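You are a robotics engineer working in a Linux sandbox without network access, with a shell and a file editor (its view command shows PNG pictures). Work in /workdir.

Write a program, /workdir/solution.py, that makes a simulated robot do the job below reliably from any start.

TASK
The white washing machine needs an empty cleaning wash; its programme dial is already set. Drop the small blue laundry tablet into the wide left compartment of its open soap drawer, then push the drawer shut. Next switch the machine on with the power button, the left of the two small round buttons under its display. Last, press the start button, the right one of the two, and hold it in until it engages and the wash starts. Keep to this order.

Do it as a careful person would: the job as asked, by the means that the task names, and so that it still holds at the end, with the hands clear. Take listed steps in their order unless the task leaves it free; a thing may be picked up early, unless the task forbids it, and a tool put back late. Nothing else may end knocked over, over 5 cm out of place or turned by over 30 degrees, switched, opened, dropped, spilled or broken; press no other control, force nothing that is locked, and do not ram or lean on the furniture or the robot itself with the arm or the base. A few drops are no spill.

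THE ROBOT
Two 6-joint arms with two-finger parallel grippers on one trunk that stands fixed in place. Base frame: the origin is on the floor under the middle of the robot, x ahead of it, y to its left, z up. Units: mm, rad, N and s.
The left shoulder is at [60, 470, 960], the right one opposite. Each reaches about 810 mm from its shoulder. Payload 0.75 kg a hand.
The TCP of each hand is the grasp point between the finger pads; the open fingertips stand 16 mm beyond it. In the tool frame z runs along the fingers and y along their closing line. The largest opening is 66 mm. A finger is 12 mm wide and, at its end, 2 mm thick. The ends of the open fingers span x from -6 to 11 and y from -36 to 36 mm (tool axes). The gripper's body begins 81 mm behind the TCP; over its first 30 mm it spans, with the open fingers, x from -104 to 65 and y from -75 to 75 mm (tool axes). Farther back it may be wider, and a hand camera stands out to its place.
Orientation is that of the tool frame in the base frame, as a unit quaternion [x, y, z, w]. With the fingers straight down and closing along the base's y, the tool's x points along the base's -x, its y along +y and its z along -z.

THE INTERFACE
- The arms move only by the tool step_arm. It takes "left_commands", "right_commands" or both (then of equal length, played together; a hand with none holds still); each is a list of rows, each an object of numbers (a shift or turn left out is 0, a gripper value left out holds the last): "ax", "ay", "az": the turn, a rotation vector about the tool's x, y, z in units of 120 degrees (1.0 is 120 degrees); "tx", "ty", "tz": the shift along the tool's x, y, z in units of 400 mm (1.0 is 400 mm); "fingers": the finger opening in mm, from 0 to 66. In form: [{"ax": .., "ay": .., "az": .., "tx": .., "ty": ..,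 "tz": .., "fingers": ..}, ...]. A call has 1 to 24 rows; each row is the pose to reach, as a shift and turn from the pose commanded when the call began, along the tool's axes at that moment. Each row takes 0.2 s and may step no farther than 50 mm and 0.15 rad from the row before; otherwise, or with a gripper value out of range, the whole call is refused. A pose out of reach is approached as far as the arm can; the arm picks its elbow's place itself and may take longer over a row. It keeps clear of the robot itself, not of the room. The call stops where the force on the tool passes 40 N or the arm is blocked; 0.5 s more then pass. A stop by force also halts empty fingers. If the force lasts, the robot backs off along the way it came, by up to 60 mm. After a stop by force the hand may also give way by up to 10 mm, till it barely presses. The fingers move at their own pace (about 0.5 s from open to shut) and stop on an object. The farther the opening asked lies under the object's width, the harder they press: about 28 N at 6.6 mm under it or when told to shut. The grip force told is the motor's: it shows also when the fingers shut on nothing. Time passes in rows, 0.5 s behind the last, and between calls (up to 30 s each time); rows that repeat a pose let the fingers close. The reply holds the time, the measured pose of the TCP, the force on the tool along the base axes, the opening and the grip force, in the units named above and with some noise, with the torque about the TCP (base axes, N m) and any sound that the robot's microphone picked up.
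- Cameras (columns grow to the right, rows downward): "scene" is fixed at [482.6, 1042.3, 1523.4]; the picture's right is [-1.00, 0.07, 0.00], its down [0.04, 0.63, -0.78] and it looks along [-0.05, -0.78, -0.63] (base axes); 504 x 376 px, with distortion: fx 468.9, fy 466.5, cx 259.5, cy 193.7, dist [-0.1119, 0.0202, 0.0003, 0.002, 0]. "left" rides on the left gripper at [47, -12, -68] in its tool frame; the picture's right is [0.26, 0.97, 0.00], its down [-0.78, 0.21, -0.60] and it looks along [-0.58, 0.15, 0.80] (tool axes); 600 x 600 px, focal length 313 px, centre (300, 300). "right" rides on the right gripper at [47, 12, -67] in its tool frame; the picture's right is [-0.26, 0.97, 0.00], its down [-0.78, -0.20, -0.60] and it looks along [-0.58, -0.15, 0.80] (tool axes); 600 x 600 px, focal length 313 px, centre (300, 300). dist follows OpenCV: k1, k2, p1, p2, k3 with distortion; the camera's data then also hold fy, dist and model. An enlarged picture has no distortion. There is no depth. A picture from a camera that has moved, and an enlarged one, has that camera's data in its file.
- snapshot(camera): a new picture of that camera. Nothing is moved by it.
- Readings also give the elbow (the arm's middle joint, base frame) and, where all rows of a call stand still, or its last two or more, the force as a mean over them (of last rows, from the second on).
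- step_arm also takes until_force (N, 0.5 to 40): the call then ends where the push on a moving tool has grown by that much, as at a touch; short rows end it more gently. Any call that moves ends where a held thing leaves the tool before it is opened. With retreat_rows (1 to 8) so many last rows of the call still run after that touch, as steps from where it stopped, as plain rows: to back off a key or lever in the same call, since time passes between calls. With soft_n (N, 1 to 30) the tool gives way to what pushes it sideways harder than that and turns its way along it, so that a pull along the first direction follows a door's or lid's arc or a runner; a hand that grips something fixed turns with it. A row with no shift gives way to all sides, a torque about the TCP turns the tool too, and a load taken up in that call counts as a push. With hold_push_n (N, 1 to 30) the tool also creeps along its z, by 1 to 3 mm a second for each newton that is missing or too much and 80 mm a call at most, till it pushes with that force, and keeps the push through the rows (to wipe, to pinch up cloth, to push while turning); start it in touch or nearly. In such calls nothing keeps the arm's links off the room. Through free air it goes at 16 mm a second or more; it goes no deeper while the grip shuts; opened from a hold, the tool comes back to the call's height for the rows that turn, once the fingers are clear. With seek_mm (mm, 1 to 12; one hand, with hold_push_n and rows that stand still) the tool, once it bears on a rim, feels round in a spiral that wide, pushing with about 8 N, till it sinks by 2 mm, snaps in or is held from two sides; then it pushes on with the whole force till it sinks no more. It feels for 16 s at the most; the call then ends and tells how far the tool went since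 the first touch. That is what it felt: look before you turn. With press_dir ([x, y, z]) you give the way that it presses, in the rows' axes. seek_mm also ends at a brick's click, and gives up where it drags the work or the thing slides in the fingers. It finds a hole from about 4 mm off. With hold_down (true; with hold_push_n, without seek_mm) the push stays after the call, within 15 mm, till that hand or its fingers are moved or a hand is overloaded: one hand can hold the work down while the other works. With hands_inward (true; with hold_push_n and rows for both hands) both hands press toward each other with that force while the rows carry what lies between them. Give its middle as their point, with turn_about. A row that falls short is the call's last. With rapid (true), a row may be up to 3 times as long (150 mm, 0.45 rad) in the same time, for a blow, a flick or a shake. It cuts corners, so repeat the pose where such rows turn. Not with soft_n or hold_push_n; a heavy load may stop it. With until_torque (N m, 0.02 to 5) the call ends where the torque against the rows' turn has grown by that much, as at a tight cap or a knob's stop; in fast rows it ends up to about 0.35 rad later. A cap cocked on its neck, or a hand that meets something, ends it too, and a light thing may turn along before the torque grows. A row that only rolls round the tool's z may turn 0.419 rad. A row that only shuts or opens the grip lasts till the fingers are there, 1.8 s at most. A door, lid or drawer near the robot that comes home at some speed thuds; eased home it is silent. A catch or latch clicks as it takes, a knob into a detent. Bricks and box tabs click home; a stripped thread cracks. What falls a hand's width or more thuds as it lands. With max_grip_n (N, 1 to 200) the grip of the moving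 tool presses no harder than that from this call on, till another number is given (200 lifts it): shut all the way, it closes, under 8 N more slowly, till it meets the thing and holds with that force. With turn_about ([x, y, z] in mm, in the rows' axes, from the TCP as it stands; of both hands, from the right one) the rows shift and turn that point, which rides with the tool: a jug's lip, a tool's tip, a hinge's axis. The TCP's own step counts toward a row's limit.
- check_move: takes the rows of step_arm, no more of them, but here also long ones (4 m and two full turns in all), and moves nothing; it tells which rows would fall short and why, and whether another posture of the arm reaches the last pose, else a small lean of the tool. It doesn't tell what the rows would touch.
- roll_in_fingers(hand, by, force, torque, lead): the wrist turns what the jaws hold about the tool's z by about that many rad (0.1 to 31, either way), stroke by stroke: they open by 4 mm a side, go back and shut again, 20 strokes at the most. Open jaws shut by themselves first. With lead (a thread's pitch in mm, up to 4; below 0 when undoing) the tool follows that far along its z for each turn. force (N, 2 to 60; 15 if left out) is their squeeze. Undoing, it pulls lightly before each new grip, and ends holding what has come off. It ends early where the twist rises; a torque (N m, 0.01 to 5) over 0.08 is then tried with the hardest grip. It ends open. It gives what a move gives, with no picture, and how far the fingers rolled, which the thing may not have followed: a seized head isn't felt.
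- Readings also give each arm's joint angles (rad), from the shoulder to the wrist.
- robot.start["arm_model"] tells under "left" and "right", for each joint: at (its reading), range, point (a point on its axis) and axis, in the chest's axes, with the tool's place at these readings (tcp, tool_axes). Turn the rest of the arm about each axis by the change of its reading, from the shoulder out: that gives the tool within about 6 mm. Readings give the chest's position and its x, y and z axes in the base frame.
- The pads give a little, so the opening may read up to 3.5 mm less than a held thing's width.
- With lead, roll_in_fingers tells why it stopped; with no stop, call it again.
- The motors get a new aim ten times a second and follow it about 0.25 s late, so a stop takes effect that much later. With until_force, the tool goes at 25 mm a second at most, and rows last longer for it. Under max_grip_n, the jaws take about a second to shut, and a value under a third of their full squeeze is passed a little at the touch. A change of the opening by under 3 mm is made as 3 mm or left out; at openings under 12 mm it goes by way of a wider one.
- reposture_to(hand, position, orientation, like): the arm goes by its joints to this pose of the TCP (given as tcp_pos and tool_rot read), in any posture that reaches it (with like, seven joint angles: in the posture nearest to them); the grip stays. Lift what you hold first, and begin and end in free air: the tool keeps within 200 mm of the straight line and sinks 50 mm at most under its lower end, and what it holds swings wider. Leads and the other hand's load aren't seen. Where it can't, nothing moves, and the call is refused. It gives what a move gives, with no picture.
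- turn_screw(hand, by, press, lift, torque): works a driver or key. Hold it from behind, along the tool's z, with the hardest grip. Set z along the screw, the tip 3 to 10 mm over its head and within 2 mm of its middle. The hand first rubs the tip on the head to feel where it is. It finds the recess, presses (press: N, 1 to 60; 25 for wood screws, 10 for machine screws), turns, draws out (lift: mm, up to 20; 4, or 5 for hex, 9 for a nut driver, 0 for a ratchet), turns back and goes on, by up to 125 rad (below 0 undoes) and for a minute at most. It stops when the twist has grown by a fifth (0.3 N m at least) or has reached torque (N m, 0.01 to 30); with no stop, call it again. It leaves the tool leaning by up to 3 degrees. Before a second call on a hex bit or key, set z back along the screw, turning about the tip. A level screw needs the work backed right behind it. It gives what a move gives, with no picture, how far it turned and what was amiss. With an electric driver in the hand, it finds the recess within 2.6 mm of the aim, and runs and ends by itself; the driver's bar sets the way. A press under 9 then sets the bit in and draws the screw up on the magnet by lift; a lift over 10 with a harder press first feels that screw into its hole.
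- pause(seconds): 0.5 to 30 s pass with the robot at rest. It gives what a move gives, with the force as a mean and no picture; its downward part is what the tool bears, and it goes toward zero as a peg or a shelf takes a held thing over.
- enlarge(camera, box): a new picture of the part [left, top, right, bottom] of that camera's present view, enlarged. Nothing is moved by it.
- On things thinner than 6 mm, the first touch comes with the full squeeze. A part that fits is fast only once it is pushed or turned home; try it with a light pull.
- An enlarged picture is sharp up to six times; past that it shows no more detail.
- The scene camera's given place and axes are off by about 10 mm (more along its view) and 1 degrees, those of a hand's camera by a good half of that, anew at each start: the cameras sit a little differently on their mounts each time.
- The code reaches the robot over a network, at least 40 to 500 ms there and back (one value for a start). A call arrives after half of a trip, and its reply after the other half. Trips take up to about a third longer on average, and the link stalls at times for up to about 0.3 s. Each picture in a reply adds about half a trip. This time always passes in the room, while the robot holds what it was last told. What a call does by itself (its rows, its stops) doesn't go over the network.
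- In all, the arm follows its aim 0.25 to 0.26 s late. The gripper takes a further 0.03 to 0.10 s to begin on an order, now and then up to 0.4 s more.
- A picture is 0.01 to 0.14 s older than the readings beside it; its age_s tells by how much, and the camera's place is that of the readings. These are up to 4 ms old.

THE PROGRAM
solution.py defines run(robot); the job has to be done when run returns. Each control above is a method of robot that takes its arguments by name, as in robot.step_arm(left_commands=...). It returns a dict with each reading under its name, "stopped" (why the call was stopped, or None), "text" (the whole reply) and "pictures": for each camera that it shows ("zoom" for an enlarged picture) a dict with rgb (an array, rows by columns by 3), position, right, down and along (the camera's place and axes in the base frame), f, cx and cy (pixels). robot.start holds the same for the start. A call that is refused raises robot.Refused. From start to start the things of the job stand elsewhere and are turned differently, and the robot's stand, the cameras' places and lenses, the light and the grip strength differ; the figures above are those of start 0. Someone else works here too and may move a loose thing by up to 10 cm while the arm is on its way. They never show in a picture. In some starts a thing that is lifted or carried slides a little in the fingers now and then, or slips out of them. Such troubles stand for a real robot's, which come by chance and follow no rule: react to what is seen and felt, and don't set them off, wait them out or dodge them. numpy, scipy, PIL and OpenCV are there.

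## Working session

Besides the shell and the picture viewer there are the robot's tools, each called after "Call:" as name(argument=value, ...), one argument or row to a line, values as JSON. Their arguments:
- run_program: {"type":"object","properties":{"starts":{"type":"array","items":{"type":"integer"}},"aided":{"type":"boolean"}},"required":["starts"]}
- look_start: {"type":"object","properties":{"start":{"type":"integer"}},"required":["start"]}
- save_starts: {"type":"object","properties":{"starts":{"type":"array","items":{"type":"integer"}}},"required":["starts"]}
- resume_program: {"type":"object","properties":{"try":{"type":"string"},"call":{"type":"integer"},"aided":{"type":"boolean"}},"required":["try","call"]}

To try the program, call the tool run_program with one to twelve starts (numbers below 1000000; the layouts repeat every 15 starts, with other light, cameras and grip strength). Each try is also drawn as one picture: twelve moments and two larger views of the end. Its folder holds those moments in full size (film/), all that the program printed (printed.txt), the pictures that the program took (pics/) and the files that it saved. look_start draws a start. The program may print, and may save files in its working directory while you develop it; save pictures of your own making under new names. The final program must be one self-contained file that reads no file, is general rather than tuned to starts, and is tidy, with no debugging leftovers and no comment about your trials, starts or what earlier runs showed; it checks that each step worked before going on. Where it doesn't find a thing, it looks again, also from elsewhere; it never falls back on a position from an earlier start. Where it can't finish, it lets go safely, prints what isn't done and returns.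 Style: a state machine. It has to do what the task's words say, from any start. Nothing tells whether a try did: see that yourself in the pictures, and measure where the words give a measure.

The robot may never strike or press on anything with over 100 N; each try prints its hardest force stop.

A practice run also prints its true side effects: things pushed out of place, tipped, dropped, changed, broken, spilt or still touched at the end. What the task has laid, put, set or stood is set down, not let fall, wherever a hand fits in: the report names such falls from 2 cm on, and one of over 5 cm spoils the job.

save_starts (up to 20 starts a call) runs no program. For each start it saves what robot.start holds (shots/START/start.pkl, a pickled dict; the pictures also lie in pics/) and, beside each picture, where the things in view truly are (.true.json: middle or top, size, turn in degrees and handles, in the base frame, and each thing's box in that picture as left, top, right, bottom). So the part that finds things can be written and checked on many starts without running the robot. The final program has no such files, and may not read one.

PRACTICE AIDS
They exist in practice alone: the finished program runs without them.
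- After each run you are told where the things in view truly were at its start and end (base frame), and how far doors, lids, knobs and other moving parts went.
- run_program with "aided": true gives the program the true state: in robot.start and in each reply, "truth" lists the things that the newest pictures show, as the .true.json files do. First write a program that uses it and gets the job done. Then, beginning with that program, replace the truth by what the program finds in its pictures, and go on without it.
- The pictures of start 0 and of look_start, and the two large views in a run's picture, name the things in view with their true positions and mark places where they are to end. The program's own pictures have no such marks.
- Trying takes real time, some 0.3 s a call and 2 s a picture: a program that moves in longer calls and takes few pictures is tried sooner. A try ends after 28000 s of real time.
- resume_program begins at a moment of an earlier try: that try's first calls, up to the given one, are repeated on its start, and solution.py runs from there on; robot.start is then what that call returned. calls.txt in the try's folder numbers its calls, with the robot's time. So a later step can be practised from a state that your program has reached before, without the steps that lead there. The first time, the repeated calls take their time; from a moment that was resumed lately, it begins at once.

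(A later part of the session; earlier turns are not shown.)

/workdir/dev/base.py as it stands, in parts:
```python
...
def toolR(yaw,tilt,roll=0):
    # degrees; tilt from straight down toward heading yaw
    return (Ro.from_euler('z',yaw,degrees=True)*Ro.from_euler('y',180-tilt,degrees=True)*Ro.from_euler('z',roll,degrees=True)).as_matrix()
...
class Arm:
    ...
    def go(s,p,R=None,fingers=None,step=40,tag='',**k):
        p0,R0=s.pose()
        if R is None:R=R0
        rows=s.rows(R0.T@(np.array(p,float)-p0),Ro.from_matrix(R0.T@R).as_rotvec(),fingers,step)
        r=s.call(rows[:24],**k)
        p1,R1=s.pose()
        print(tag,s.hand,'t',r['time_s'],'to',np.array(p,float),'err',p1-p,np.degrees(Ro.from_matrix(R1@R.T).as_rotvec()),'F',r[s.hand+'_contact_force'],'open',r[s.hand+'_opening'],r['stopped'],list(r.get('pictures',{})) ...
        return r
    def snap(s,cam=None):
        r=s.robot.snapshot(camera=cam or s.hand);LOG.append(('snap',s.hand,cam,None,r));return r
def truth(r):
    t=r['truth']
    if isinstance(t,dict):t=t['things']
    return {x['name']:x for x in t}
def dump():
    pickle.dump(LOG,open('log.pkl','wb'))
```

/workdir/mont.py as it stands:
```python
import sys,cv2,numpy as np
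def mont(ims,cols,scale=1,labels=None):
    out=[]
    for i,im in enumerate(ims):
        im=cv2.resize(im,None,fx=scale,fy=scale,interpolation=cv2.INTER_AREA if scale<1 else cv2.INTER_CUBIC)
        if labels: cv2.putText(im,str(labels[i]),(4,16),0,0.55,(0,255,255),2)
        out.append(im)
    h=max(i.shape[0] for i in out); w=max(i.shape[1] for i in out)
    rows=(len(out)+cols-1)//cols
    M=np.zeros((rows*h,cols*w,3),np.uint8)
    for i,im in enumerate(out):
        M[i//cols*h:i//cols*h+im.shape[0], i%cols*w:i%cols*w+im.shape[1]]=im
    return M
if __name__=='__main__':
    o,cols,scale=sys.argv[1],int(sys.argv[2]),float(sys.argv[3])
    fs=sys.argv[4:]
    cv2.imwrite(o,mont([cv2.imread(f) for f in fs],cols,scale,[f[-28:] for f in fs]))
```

```bash
cd /workdir; ls runs/003_start7 runs/003_start7/pics; head -60 runs/003_start7/printed.txt; cat runs/003_start7/calls.txt | cut -c1-200; python3 mont.py tmp/m.png 3 1 runs/003_start7/pics/0*_left.png; python3 mont.py tmp/m2.png 3 1 runs/003_start7/pics/0*_right.png runs/003_start7/pics/*zoom.png runs/003_start7/pics/0*_scene.png
```

```text
runs/003_start7:
calls.txt
film
film.png
log.pkl
pics
printed.txt
solution.py

runs/003_start7/pics:
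000_left.json
000_left.png
000_right.json
000_right.png
000_scene.json
000_scene.png
002_left.json
002_left.png
004_left.json
004_left.png
006_left.json
006_left.png
009_left.json
009_left.png
011_left.json
011_left.png
013_left.json
013_left.png
016_left.json
016_left.png
017_scene.json
017_scene.png
020_right.json
020_right.png
023_right.json
023_right.png
025_right.json
025_right.png
027_right.json
027_right.png
030_right.json
030_right.png
031_zoom.json
031_zoom.png
032_scene.json
032_scene.png
<class 'list'>
time_s: 1.3
left_tcp_pos: [324.1, 143.4, 1031.8]
left_tool_rot: [0.001, 1.0, 0.004, -0.004]
left_contact_force: [0.5, 0.3, -0.8]
left_mean force: [0.19, 0.19, -0.35]
left_wrist_torque: [-0.15, -0.02, -0.01]
left_opening: 0.0
left_finger_force: 20.3
left_joint angles: [0.892, 0.216, 0.0, 1.384, 0.0, 1.553, 0.89]
left_elbow: [136.9, 375.0, 1240.0]
right_tcp_pos: [310.5, -171.4, 1104.2]
right_tool_rot: [0.0, 1.0, -0.005, -0.003]
right_contact_force: [-0.8, -2.2, -1.0]
right_mean force: [-0.15, -1.43, -1.08]
right_wrist_torque: [0.08, 0.06, 0.05]
right_opening: 65.9
right_finger_force: 0.1
right_joint angles: [0.874, 0.126, 0.0, 1.265, -0.002, 1.763, 0.873]
right_elbow: [121.9, -396.0, 1250.1]
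left joints allow a turn about the tool's z of: [3.84, -2.094]
chest position: [0.0, -0.0, 960.1]
chest axes: [[1.0, 0.0, 0.0], [0.0, 1.0, 0.0], [0.0, 0.0, 1.0]]
dict_keys(['stopped', 'text', 'time_s', 'left_tcp_pos', 'left_tool_rot', 'left_contact_force', 'left_mean force', 'left_wrist_torque', 'left_opening', 'left_finger_force', 'left_joint angles', 'left_elbow', 'right_tcp_pos', 'right_tool_rot', 'right_contact_force', 'right_mean force', 'right_wrist_torque', 'right_opening', 'right_finger_force', 'right_joint angles', 'right_elbow', "left joints allow a turn about the tool's z of", 'chest position', 'chest axes', 'truth', 'pictures'])
taken
 left t 3.1 to [ 386.  240. 1030.] err [ 0.6 -1.9 -8.8] [0.7 0.9 0. ] F [15.5, -11.4, 4.0] open 65.9 None []
 left t 4.6 to [386. 240. 950.] err [-0.2  0.  12.8] [-1.  -1.1 -0. ] F [3.2, -2.6, 4.8] open 65.9 None []
 left t 6.2 to [446. 240. 950.] err [-3.4 -0.4 -1.6] [-0.5  0.1  0.1] F [-14.9, 7.0, -2.0] open 65.9 None []
 left t 8.1 to [486. 240. 900.] err [4.  1.3 4.5] [ 0.1 -0.1  0.1] F [2.6, -0.1, 5.9] open 65.9 None []
 left t 10.5 to [486. 140. 960.] err [ -3.3   4.  -27.3] [2.1 2.1 0.4] F [2.4, -1.6, -7.3] open 65.9 None []
 left t 12.3 to [536. 100. 950.] err [ 0.4 -0.1 24.7] [-1.2 -1.6 -0.4] F [-11.9, 12.5, 0.5] open 65.9 None []
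 left t 15.4 to [ 336.  300. 1000.] err [ 3.3 -5.6 -8.4] [-0.1 -0.1 -0.6] F [11.1, -8.9, 0.2] open 65.9 None []
 right t 16.9 to [ 336. -180.  950.] err [ 0.1 -0.5  3.6] [ 0.4  0.1 -0.2] F [3.8, 4.0, 5.3] open 65.9 None []
 right t 19.1 to [ 386. -180.  820.] err [1.9 1.9 4.1] [ 0.6 -0.3 -0.5] F [2.1, 1.6, 4.7] open 65.9 None []
 right t 20.9 to [ 456. -180.  780.] err [-5.5 -0.4 -2.8] [-0.4  0.7  0.7] F [-6.8, -8.3, 8.3] open 65.9 None []
 right t 22.7 to [ 456. -180.  780.] err [ 1.3  1.3 -0.5] [-0.1 -0.1  0.1] F [-6.6, -9.3, 7.4] open 0.0 None []
 right t 24.4 to [ 526. -130.  770.] err [-1.9 -2.5 -0.7] [0.  0.4 0.2] F [-7.9, -9.8, 9.3] open 0.0 None []
3.00 times; it has an f, cx and cy of its own
{'position': array([ 445. , -120. ,  746.4]), 'right': array([0.1, 1. , 0.2]), 'down': array([-0.3, -0.2,  0.9]), 'along': array([ 1. , -0.1,  0.3]), 'f': 939.6, 'cx': 300.0, 'cy': 450.0, 'age_s': 0.094} (600, 600, 3)
1 1.3 s step_arm
2 1.6 s snapshot
3 3.1 s step_arm
4 3.3 s snapshot
5 4.6 s step_arm
6 4.9 s snapshot
7 6.2 s step_arm
8 6.4 s snapshot
9 8.1 s step_arm
10 8.4 s snapshot
11 10.5 s step_arm
12 10.7 s snapshot
13 12.3 s step_arm
14 12.5 s snapshot
15 12.9 s snapshot
16 15.4 s step_arm
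17 16.9 s step_arm
18 17.2 s snapshot
19 19.1 s step_arm
20 19.3 s snapshot
21 20.9 s step_arm
22 21.1 s snapshot
23 22.7 s step_arm
24 23.0 s snapshot
25 24.4 s step_arm
26 24.7 s snapshot
27 25.1 s enlarge
28 25.4 s snapshot
```

View /workdir/tmp/m.png

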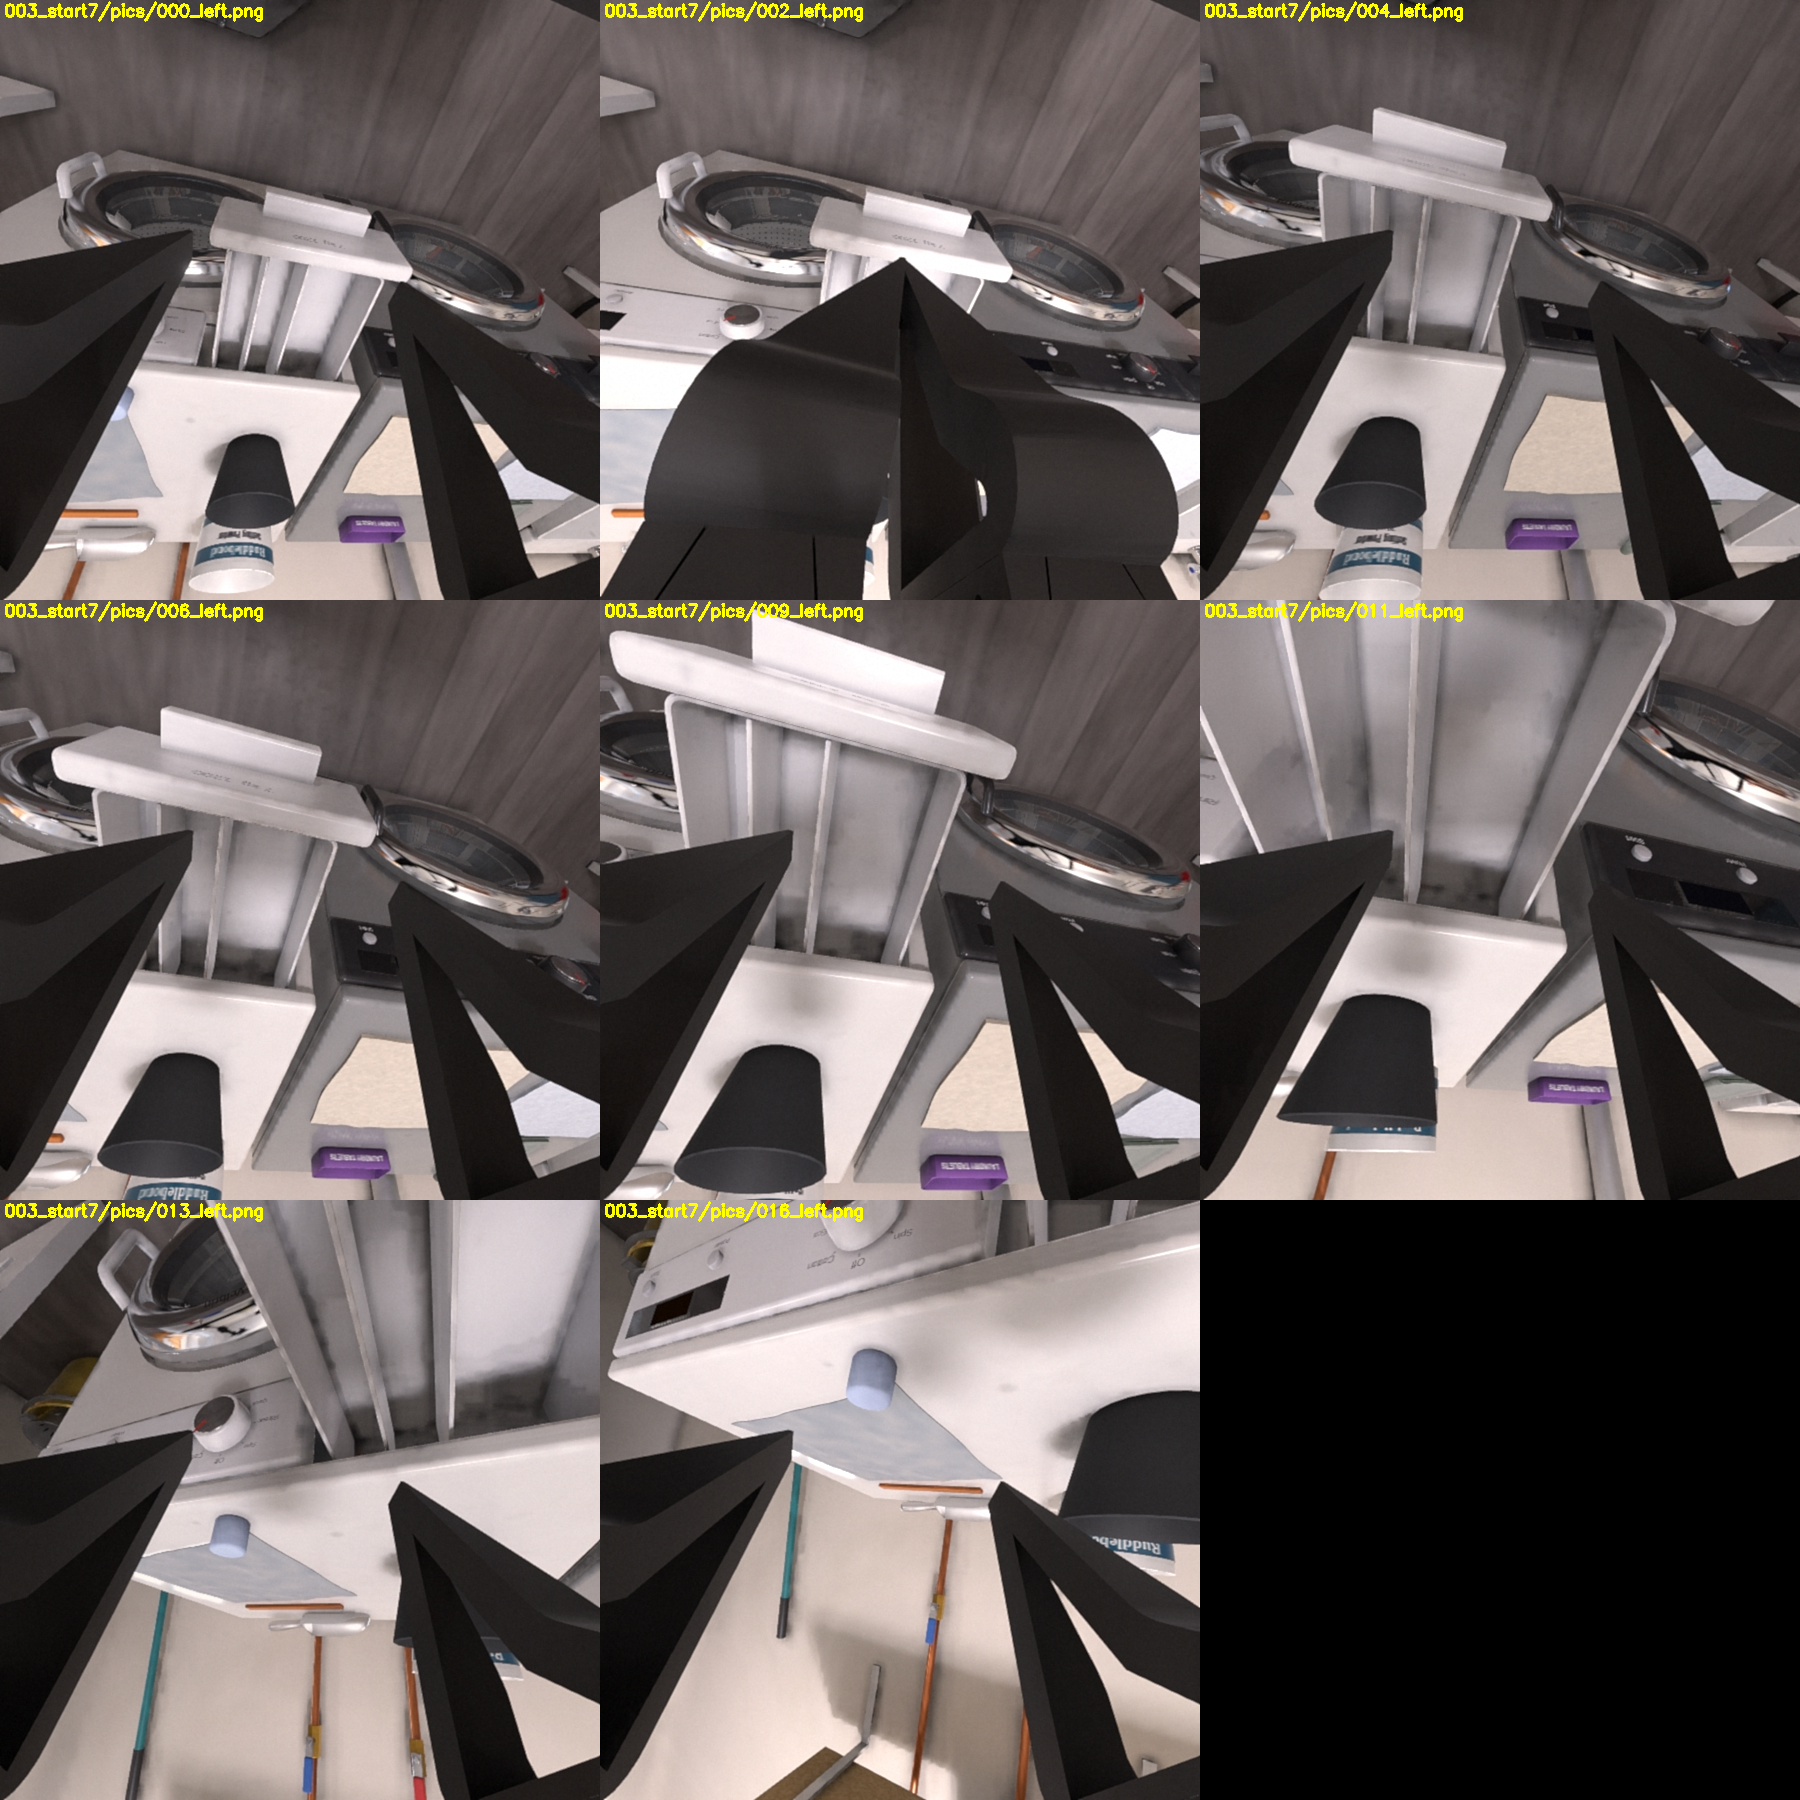

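View /workdir/tmp/m2.png

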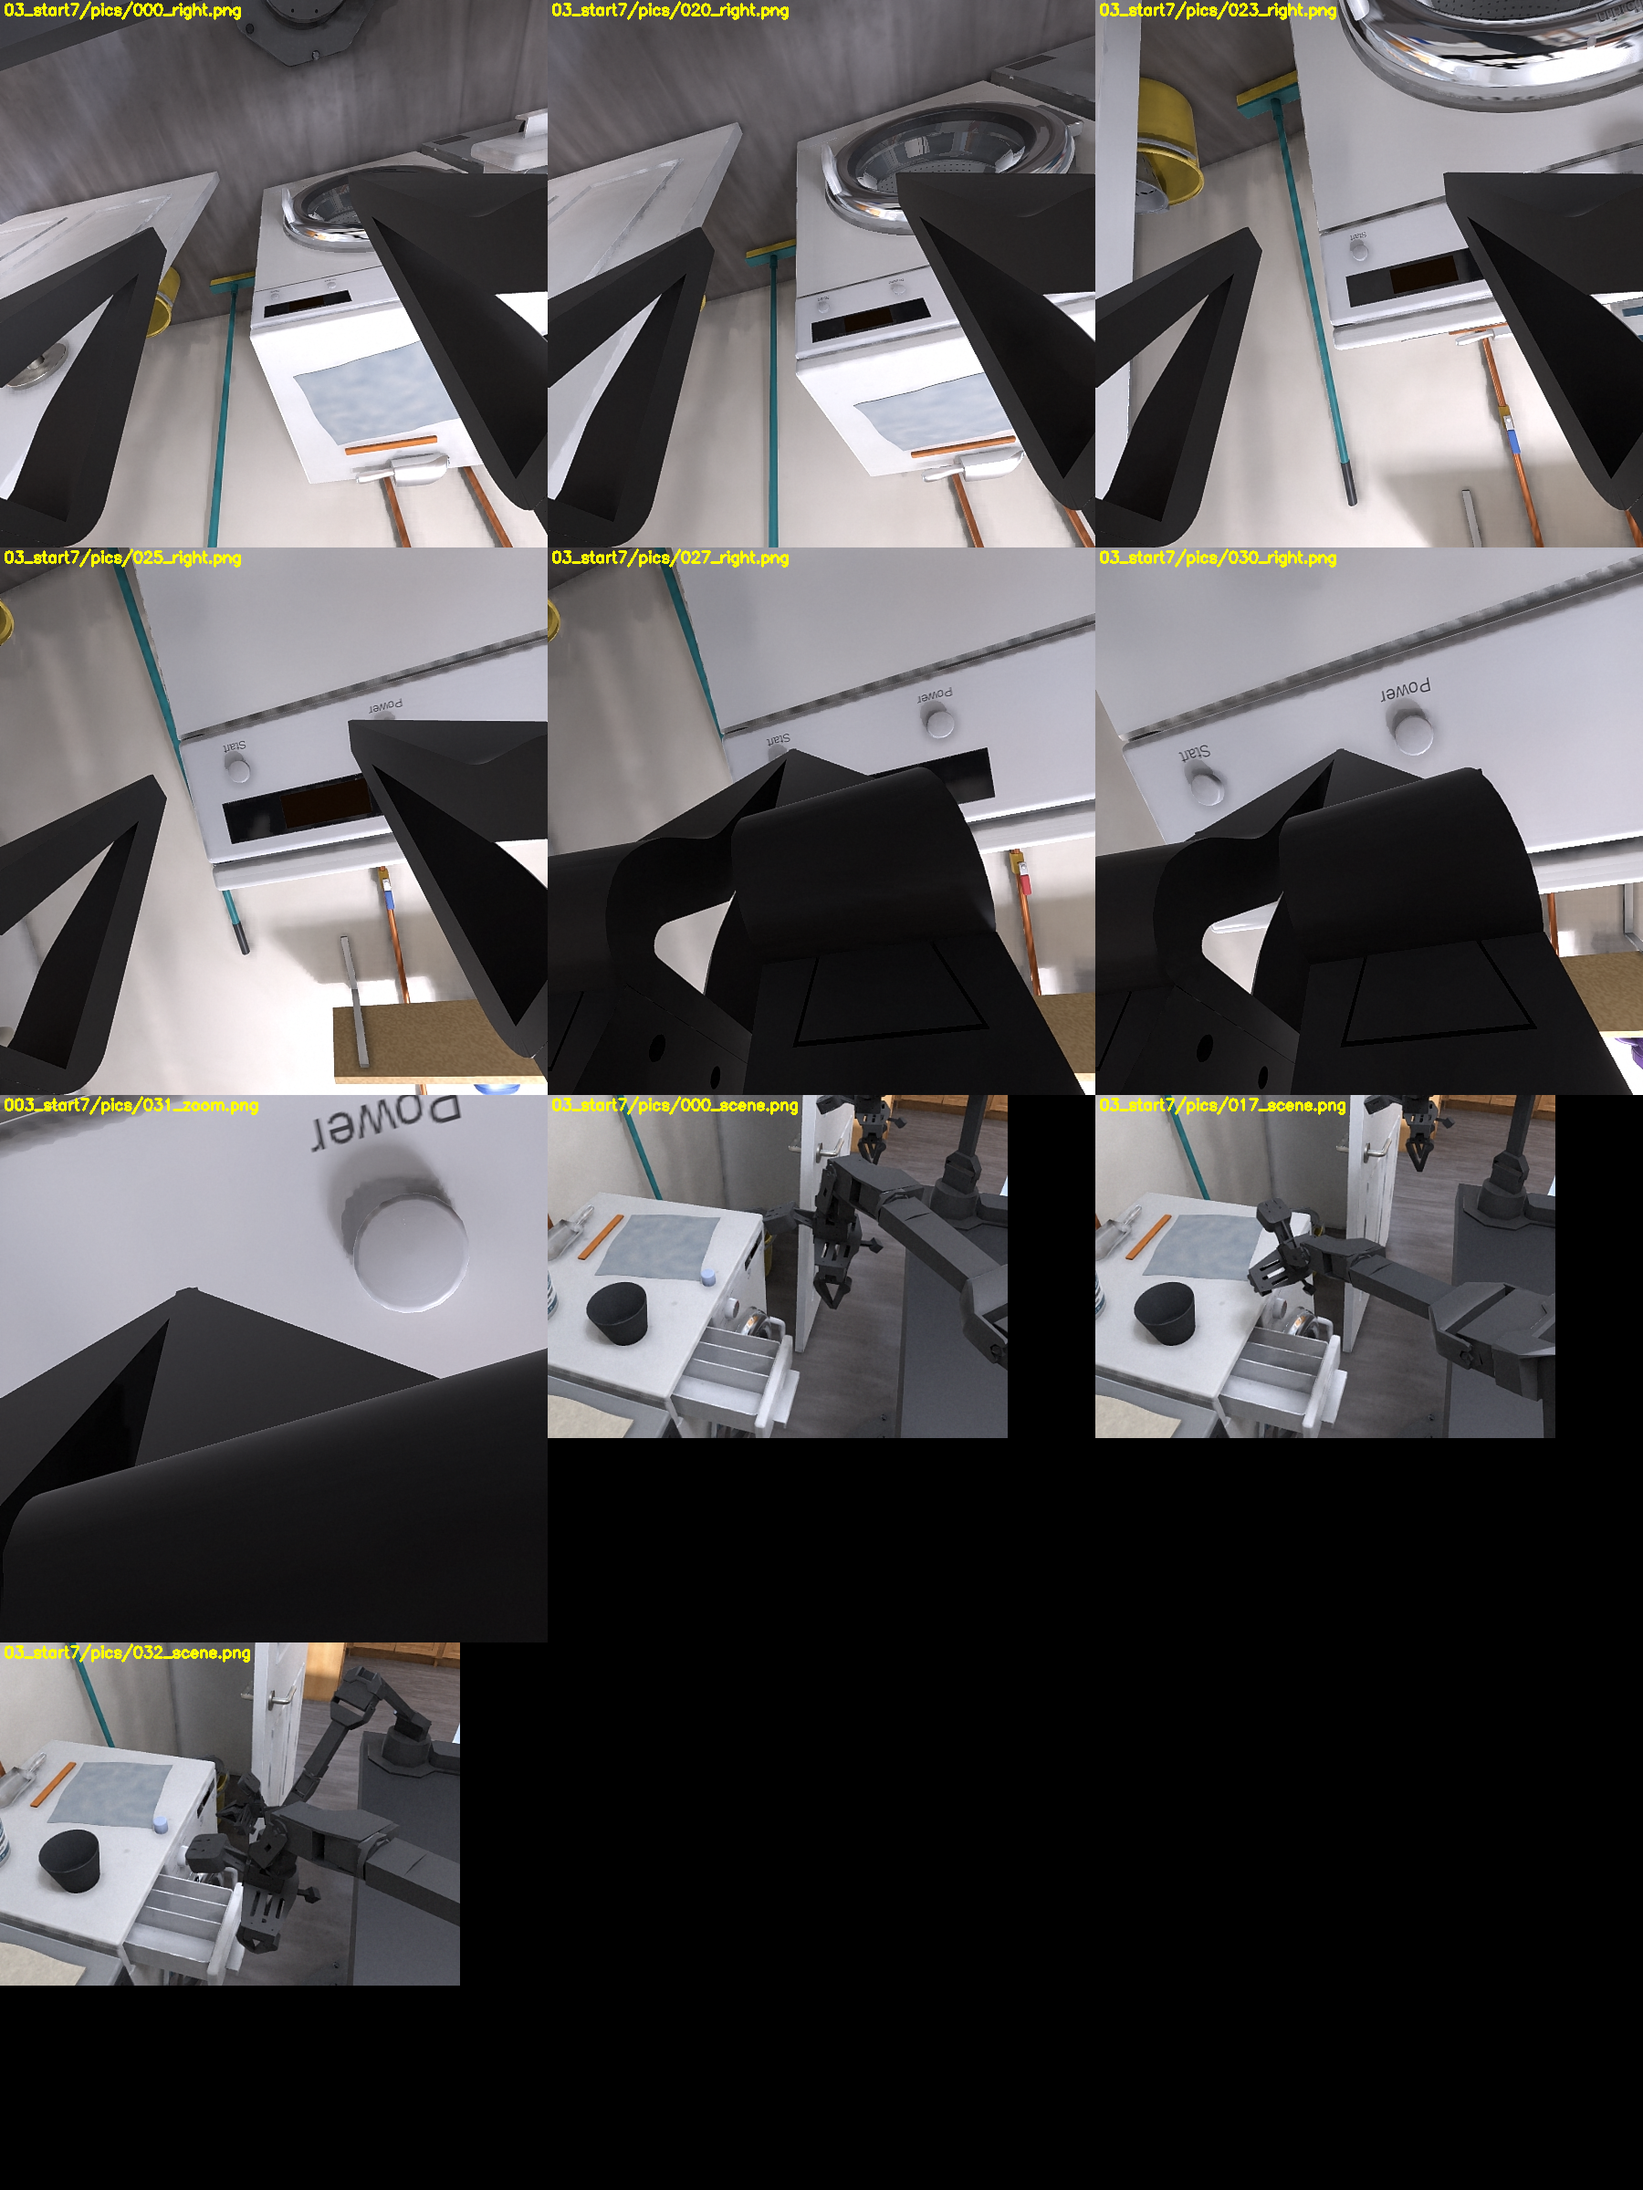

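```bash
cd /workdir; cat > dev/e2.py <<'E'
def run(robot):
    T=truth(robot.start)
    L=Arm(robot,'left');R=Arm(robot,'right')
    pw=np.array(T['washer power button']['centre']);X0=pw[0]+2;Y0=pw[1]+130
    def P(x,y,z):return [X0+x,Y0+y,z]
    L.go(P(-250,300,1030),toolR(0,0),66);L.snap()
    L.go(P(-200,210,1030),toolR(0,0),66);L.snap()
    L.go(P(-130,240,1030),toolR(0,0),66);L.snap()
    L.go(P(-130,240,960),toolR(0,0),66);L.snap()
    L.go(P(-90,250,1000),toolR(0,0),66);L.snap()
    L.go(P(-90,250,920),toolR(0,0),66);L.snap()
    L.go(P(-90,250,920),toolR(0,0),32);L.snap()
    L.go(P(-90,250,920),toolR(0,0),0);L.snap()
    L.go(P(-120,250,950),toolR(0,0,60),66);L.snap()
    L.go(P(-120,250,950),toolR(0,0,-60),66);L.snap()
    L.go(P(-120,380,920),toolR(-60,20,0),66);L.snap()
    L.go(P(-290,330,900),toolR(-20,10,0),66);L.snap()
    L.go(P(-290,230,820),toolR(-20,20,0),66);L.snap()
    L.go(P(-280,210,800),toolR(-20,35,0),66);L.snap();L.snap('scene')
    L.go(P(-280,300,1000),toolR(0,10),66)
    L.go([300,600,1050],toolR(0,10),66)
    R.go(P(-250,-120,1000),toolR(0,0),66);R.snap()
    R.go(P(-250,-170,900),toolR(0,20),66);R.snap()
    R.go(P(-200,-170,830),toolR(0,35),66);R.snap()
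    R.go(P(-140,-170,800),toolR(0,45),66);R.snap()
    R.go(P(-100,-170,790),toolR(0,50),66);R.snap()
    R.go(P(-100,-170,790),toolR(0,50),0);R.snap()
    R.go(P(-100,-170,830),toolR(15,60),0);R.snap()
    R.go(P(-150,-60,850),toolR(40,40),66);R.snap()
    R.go(P(-200,0,860),toolR(50,40),66);R.snap()
    R.snap('scene')
    dump()
E
cat dev/base.py dev/e2.py > solution.py
```

```text
(no output)
```

Call:
run_program(
  starts=[2,6],
  aided=true,
)

```text
start 2: the program ran to its end; ended at 52 s after 50 calls; force stops 0; side effects: none; picture: runs/004_start2/film.png
truly, at the start (base frame, mm): laundry tablet middle [623.0, 62.0, 865.0], turned -109.0 degrees; washer soap drawer inside top [510.0, 249.0, 741.0], turned -90.0 degrees; washer soap drawer middle [487.0, 206.0, 770.0], slid to 180.0 (shut 0.0, open 200.0); washer power button middle [584.0, -130.0, 760.0], slid to -0.0 (shut 0.0, open 2.0); washer start button middle [584.0, -235.0, 760.0], slid to -0.0 (shut 0.0, open 2.0); washer program dial middle [576.0, 25.0, 776.0], turned to 45.0 degrees (shut 0.0, open 315.0); utility room door lever middle [495.0, -535.0, 950.0], turned to -0.0 degrees (shut 0.0, open 40.0)
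truly, at the end (base frame, mm): laundry tablet middle [623.0, 62.0, 865.0], turned -109.0 degrees; washer soap drawer middle [487.0, 206.0, 770.0], slid to 180.0 (shut 0.0, open 200.0); washer program dial middle [576.0, 25.0, 776.0], turned to 45.0 degrees (shut 0.0, open 315.0); dryer program dial middle [556.0, 645.0, 776.0], turned to 0.0 degrees (shut 0.0, open 315.0); dryer start button middle [564.0, 385.0, 760.0], slid to -0.0 (shut 0.0, open 2.0); painter rag middle [807.0, -81.0, 851.0], its own corners [[647.0, 24.0, 851.0], [698.0, -231.0, 852.0], [957.0, -183.0, 851.0], [906.0, 72.0, 852.0]], 100% lying open
truly, parts that move: washer soap drawer slides from 0 (shut) to 200 (open) mm: 180 at the start, 180 to 180 on the way, 180 at the end; washer power button slides from 0 (shut) to 2 (open) mm: -0 at the start, -0 to -0 on the way, -0 at the end; washer start button slides from 0 (shut) to 2 (open) mm: -0 at the start, -0 to -0 on the way, -0 at the end; washer program dial turns from 0 (shut) to 315 (open) degrees: 45 at the start, 45 to 45 on the way, 45 at the end; utility room door lever turns from 0 (shut) to 40 (open) degrees: -0 at the start, -0 to -0 on the way, -0 at the end; dryer start button slides from 0 (shut) to 2 (open) mm: -0 at the start, -0 to -0 on the way, -0 at the end; dryer power button slides from 0 (shut) to 2 (open) mm: -0 at the start, -0 to -0 on the way, -0 at the end; dryer program dial turns from 0 (shut) to 315 (open) degrees: 0 at the start, 0 to 0 on the way, 0 at the end
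-1.2  0.1 -0.7] [-0.  -0.1  0.3] F [-16.6, 10.2, -8.4] open 65.9 None []
 left t 6.8 to [456. 240. 960.] err [ 6.8 -2.5  5.8] [-0.2  0.1 -0. ] F [2.4, -1.7, 7.6] open 65.9 None []
 left t 8.4 to [ 496.  250. 1000.] err [-2.7  2.5 -6.6] [-0.1  0.3 -0.1] F [-19.0, 8.8, -6.7] open 65.9 None []
 left t 9.9 to [496. 250. 920.] err [2.1 1.2 8.6] [-0.1 -0.2 -0.1] F [2.7, -1.0, 6.9] open 65.9 None []
 left t 11.7 to [496. 250. 920.] err [ 1.1  0.1 -1.7] [ 0.1 -0.2 -0.1] F [2.7, -1.4, 6.5] open 32.0 None []
 left t 13.4 to [496. 250. 920.] err [-1.   0.  -4.4] [0.5 0.2 0.2] F [4.3, -2.5, 3.8] open 0.0 None []
 left t 16.4 to [466. 250. 950.] err [  0.7   2.4 -15.8] [0.7 1.7 0.4] F [15.1, -7.1, -2.7] open 65.8 None []
 left t 21.0 to [466. 250. 950.] err [-1.8 -0.6  0.1] [-0.2  0.1 -0.9] F [9.3, -4.9, -5.1] open 65.8 None []
 left t 25.7 to [466. 380. 920.] err [ 0.8 -1.3  8.5] [-0.9 -1.   0.5] F [5.0, -1.4, -2.5] open 65.8 None []
 left t 27.9 to [296. 330. 900.] err [2.8 1.6 1.1] [ 0.2 -0.3 -0.2] F [12.2, -6.3, -3.7] open 65.8 None []
 left t 29.8 to [296. 230. 820.] err [-0.7  6.   3.6] [ 0.3 -0.3  0.9] F [-6.3, 8.7, 5.7] open 65.8 None []
 left t 31.6 to [306. 210. 800.] err [ 2.2 -8.3  1.6] [-1.1 -0.3 -0.1] F [2.4, -1.2, 5.0] open 65.8 None []
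 left t 34.3 to [ 306.  300. 1000.] err [ -4.   -3.7 -11.1] [ 1.7  0.8 -0.9] F [1.2, -1.1, -9.3] open 65.8 None []
 left t 36.6 to [ 300.  600. 1050.] err [-2.7  0.4  0.8] [-1.4 -0.8 -0. ] F [-7.6, -6.2, -7.9] open 65.8 None []
 right t 37.8 to [ 336. -120. 1000.] err [ 0.7 -4.3  3.2] [-0.   0.3  0.2] F [-7.2, -10.1, -0.9] open 65.9 None []
 right t 39.5 to [ 336. -170.  900.] err [ 0.   3.1 -9.3] [-0.9  0.8 -0.6] F [8.5, 11.5, -3.2] open 65.9 None []
 right t 41.3 to [ 386. -170.  830.] err [ 2.8  4.3 12.9] [ 1.7 -1.5 -0.2] F [0.6, 2.8, 4.5] open 65.9 None []
 right t 42.8 to [ 446. -170.  800.] err [-4.3 -1.2 -1.6] [-0.3  0.7  0.4] F [-5.6, -6.8, 5.6] open 65.9 None []
 right t 44.3 to [ 486. -170.  790.] err [-0.3  0.2 -0.2] [ 0.1 -0.1  0.4] F [-6.6, -7.7, 6.5] open 65.9 None []
 right t 45.6 to [ 486. -170.  790.] err [ 2.  -0.3  0.1] [-0.2 -0.2  0.1] F [-7.3, -9.4, 6.1] open 0.0 None []
 right t 47.3 to [ 486. -170.  830.] err [ -1.6  -0.6 -16.6] [-0.8  1.2 -0.5] F [8.6, 8.9, -9.2] open 0.0 None []
 right t 49.5 to [436. -60. 850.] err [ 0.4 -3.4 -0.6] [-0.9 -0.8  0.4] F [-0.4, -2.4, -6.9] open 65.9 None []
 right t 51.1 to [386.   0. 860.] err [ 2.2  2.  14.5] [ 1.1 -0.8 -0.2] F [-8.3, -12.4, 2.2] open 65.9 None []

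start 6: the program ran to its end; ended at 60 s after 50 calls; force stops 0; side effects: none; picture: runs/004_start6/film.png
truly, at the start (base frame, mm): laundry tablet middle [633.0, 131.0, 865.0], turned -38.0 degrees; washer soap drawer inside top [510.0, 199.0, 741.0], turned -90.0 degrees; washer soap drawer middle [487.0, 156.0, 770.0], slid to 180.0 (shut 0.0, open 200.0); washer power button middle [584.0, -180.0, 760.0], slid to -0.0 (shut 0.0, open 2.0); washer start button middle [584.0, -285.0, 760.0], slid to -0.0 (shut 0.0, open 2.0); washer program dial middle [576.0, -25.0, 776.0], turned to 45.0 degrees (shut 0.0, open 315.0)
truly, at the end (base frame, mm): laundry tablet middle [633.0, 131.0, 865.0], turned -38.0 degrees; washer soap drawer inside top [510.0, 199.0, 741.0], turned -90.0 degrees; washer soap drawer middle [487.0, 156.0, 770.0], slid to 180.0 (shut 0.0, open 200.0); washer program dial middle [576.0, -25.0, 776.0], turned to 45.0 degrees (shut 0.0, open 315.0); painter rag middle [807.0, -131.0, 851.0], its own corners [[647.0, -26.0, 851.0], [698.0, -281.0, 852.0], [957.0, -233.0, 851.0], [906.0, 22.0, 852.0]], 100% lying open
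truly, parts that move: washer soap drawer slides from 0 (shut) to 200 (open) mm: 180 at the start, 180 to 180 on the way, 180 at the end; washer power button slides from 0 (shut) to 2 (open) mm: -0 at the start, -0 to -0 on the way, -0 at the end; washer start button slides from 0 (shut) to 2 (open) mm: -0 at the start, -0 to -0 on the way, -0 at the end; washer program dial turns from 0 (shut) to 315 (open) degrees: 45 at the start, 45 to 45 on the way, 45 at the end; dryer start button slides from 0 (shut) to 2 (open) mm: -0 at the start, -0 to -0 on the way, -0 at the end; dryer power button slides from 0 (shut) to 2 (open) mm: -0 at the start, -0 to -0 on the way, -0 at the end; dryer program dial turns from 0 (shut) to 315 (open) degrees: 0 at the start, 0 to 0 on the way, 0 at the end; utility room door lever turns from 0 (shut) to 40 (open) degrees: -0 at the start, -0 to -0 on the way, -0 at the end
-4.9  2.2] [-0.1  0.   0.3] F [-18.7, 13.0, -9.7] open 66.1 None []
 left t 7.2 to [456. 190. 960.] err [ 2.1 -1.4  6.3] [-0.3 -0.3 -0.2] F [2.3, -2.0, 5.4] open 66.1 None []
 left t 9.0 to [ 496.  200. 1000.] err [-3.3  0.1 -7.2] [0.3 0.3 0.1] F [-21.3, 12.6, -7.1] open 66.1 None []
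 left t 10.9 to [496. 200. 920.] err [3.8 0.7 4.7] [-0.3 -0.5  0.1] F [2.2, -2.2, 5.9] open 66.1 None []
 left t 12.5 to [496. 200. 920.] err [ 0.8  2.4 -2.2] [0.1 0.  0. ] F [4.8, -3.4, 5.7] open 32.0 None []
 left t 14.1 to [496. 200. 920.] err [-1.7  0.4 -2.7] [ 0.2  0.3 -0.1] F [-14.6, 9.9, -1.5] open 0.0 None []
 left t 17.3 to [466. 200. 950.] err [  1.9  -0.9 -17.2] [1.2 1.6 0.5] F [15.9, -9.7, -2.3] open 66.1 None []
 left t 22.3 to [466. 200. 950.] err [-0.8  0.5 -0.5] [-0.1 -0.1 -0.9] F [12.8, -7.5, -2.4] open 66.1 None []
 left t 27.3 to [466. 330. 920.] err [-0.1 -2.2  5.2] [-0.9 -0.4  0.6] F [15.2, -4.5, -2.8] open 66.1 None []
 left t 30.0 to [296. 280. 900.] err [2.6 3.  3.3] [ 0.1 -0.7 -0.1] F [10.8, -8.3, -3.9] open 66.1 None []
 left t 32.2 to [296. 180. 820.] err [-6.6  3.4  2.6] [ 0.  -0.5  0.3] F [-6.1, 10.4, 3.4] open 66.1 None []
 left t 34.2 to [306. 160. 800.] err [ 6.2 -8.9  5.3] [-1.1  0.1  0.1] F [1.6, -1.1, 4.8] open 66.1 None []
 left t 37.4 to [ 306.  250. 1000.] err [ -2.5   3.2 -13.1] [ 2.1  0.7 -0.7] F [-0.1, -1.3, -7.7] open 66.1 None []
 left t 40.0 to [ 300.  600. 1050.] err [-3.8 -5.3 -3.7] [-1.7 -0.7 -0.1] F [-7.8, -6.7, -7.5] open 66.1 None []
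 right t 41.3 to [ 336. -170. 1000.] err [ 0.3  3.  -5.9] [-0.9  1.1 -0. ] F [12.4, 14.5, 3.4] open 66.1 None []
 right t 43.6 to [ 336. -220.  900.] err [ 1.5 -2.   1.4] [ 0.3 -0.3 -0.5] F [11.2, 11.4, -2.8] open 66.1 None []
 right t 45.6 to [ 386. -220.  830.] err [ 2.1  5.2 13.4] [ 1.4 -1.4  0.1] F [0.8, 4.5, 5.9] open 66.1 None []
 right t 47.5 to [ 446. -220.  800.] err [-2.8 -2.4 -4.5] [0.  0.8 0.3] F [-8.5, -7.5, 6.8] open 66.1 None []
 right t 49.3 to [ 486. -220.  790.] err [-1.3  2.5 -1.7] [-0.1 -0.1  0.2] F [-8.9, -7.5, 7.6] open 66.1 None []
 right t 51.4 to [ 486. -220.  790.] err [ 1.9 -0.6 -1.5] [-0.5 -0.2 -0.1] F [-2.7, -1.8, 1.1] open 0.0 None []
 right t 53.5 to [ 486. -220.  830.] err [ -0.3  -0.3 -12.1] [-0.5  1.3 -0.4] F [9.1, 9.6, -11.0] open 0.0 None []
 right t 56.5 to [ 436. -110.  850.] err [-1.8 -3.7 -5. ] [-0.9 -0.3  0.5] F [-0.8, -4.0, -5.7] open 66.1 None []
 right t 58.5 to [386. -50. 860.] err [-0.4 -2.6  1.4] [-0.2 -0.2 -0.2] F [-2.0, -4.9, -9.5] open 66.1 None []
```

```bash
cd /workdir; ls runs/004_start2/pics/*.png | tr '\n' ' '; f=($(ls runs/004_start2/pics/0*_left.png)); python3 mont.py tmp/m.png 4 0.8 ${f[@]:1:14} runs/004_start2/pics/0[1-9]*_scene.png; f=($(ls runs/004_start6/pics/0*_right.png)); python3 mont.py tmp/m2.png 3 1 ${f[@]:1:9}
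```

```text
runs/004_start2/pics/000_left.png runs/004_start2/pics/000_right.png runs/004_start2/pics/000_scene.png runs/004_start2/pics/002_left.png runs/004_start2/pics/004_left.png runs/004_start2/pics/007_left.png runs/004_start2/pics/009_left.png runs/004_start2/pics/011_left.png runs/004_start2/pics/013_left.png runs/004_start2/pics/016_left.png runs/004_start2/pics/018_left.png runs/004_start2/pics/020_left.png runs/004_start2/pics/023_left.png runs/004_start2/pics/025_left.png runs/004_start2/pics/028_left.png runs/004_start2/pics/030_left.png runs/004_start2/pics/032_left.png runs/004_start2/pics/033_scene.png runs/004_start2/pics/038_right.png runs/004_start2/pics/040_right.png runs/004_start2/pics/042_right.png runs/004_start2/pics/044_right.png runs/004_start2/pics/047_right.png runs/004_start2/pics/049_right.png runs/004_start2/pics/051_right.png runs/004_start2/pics/054_right.png runs/004_start2/pics/056_right.png runs/004_start2/pics/057_scene.png 
```

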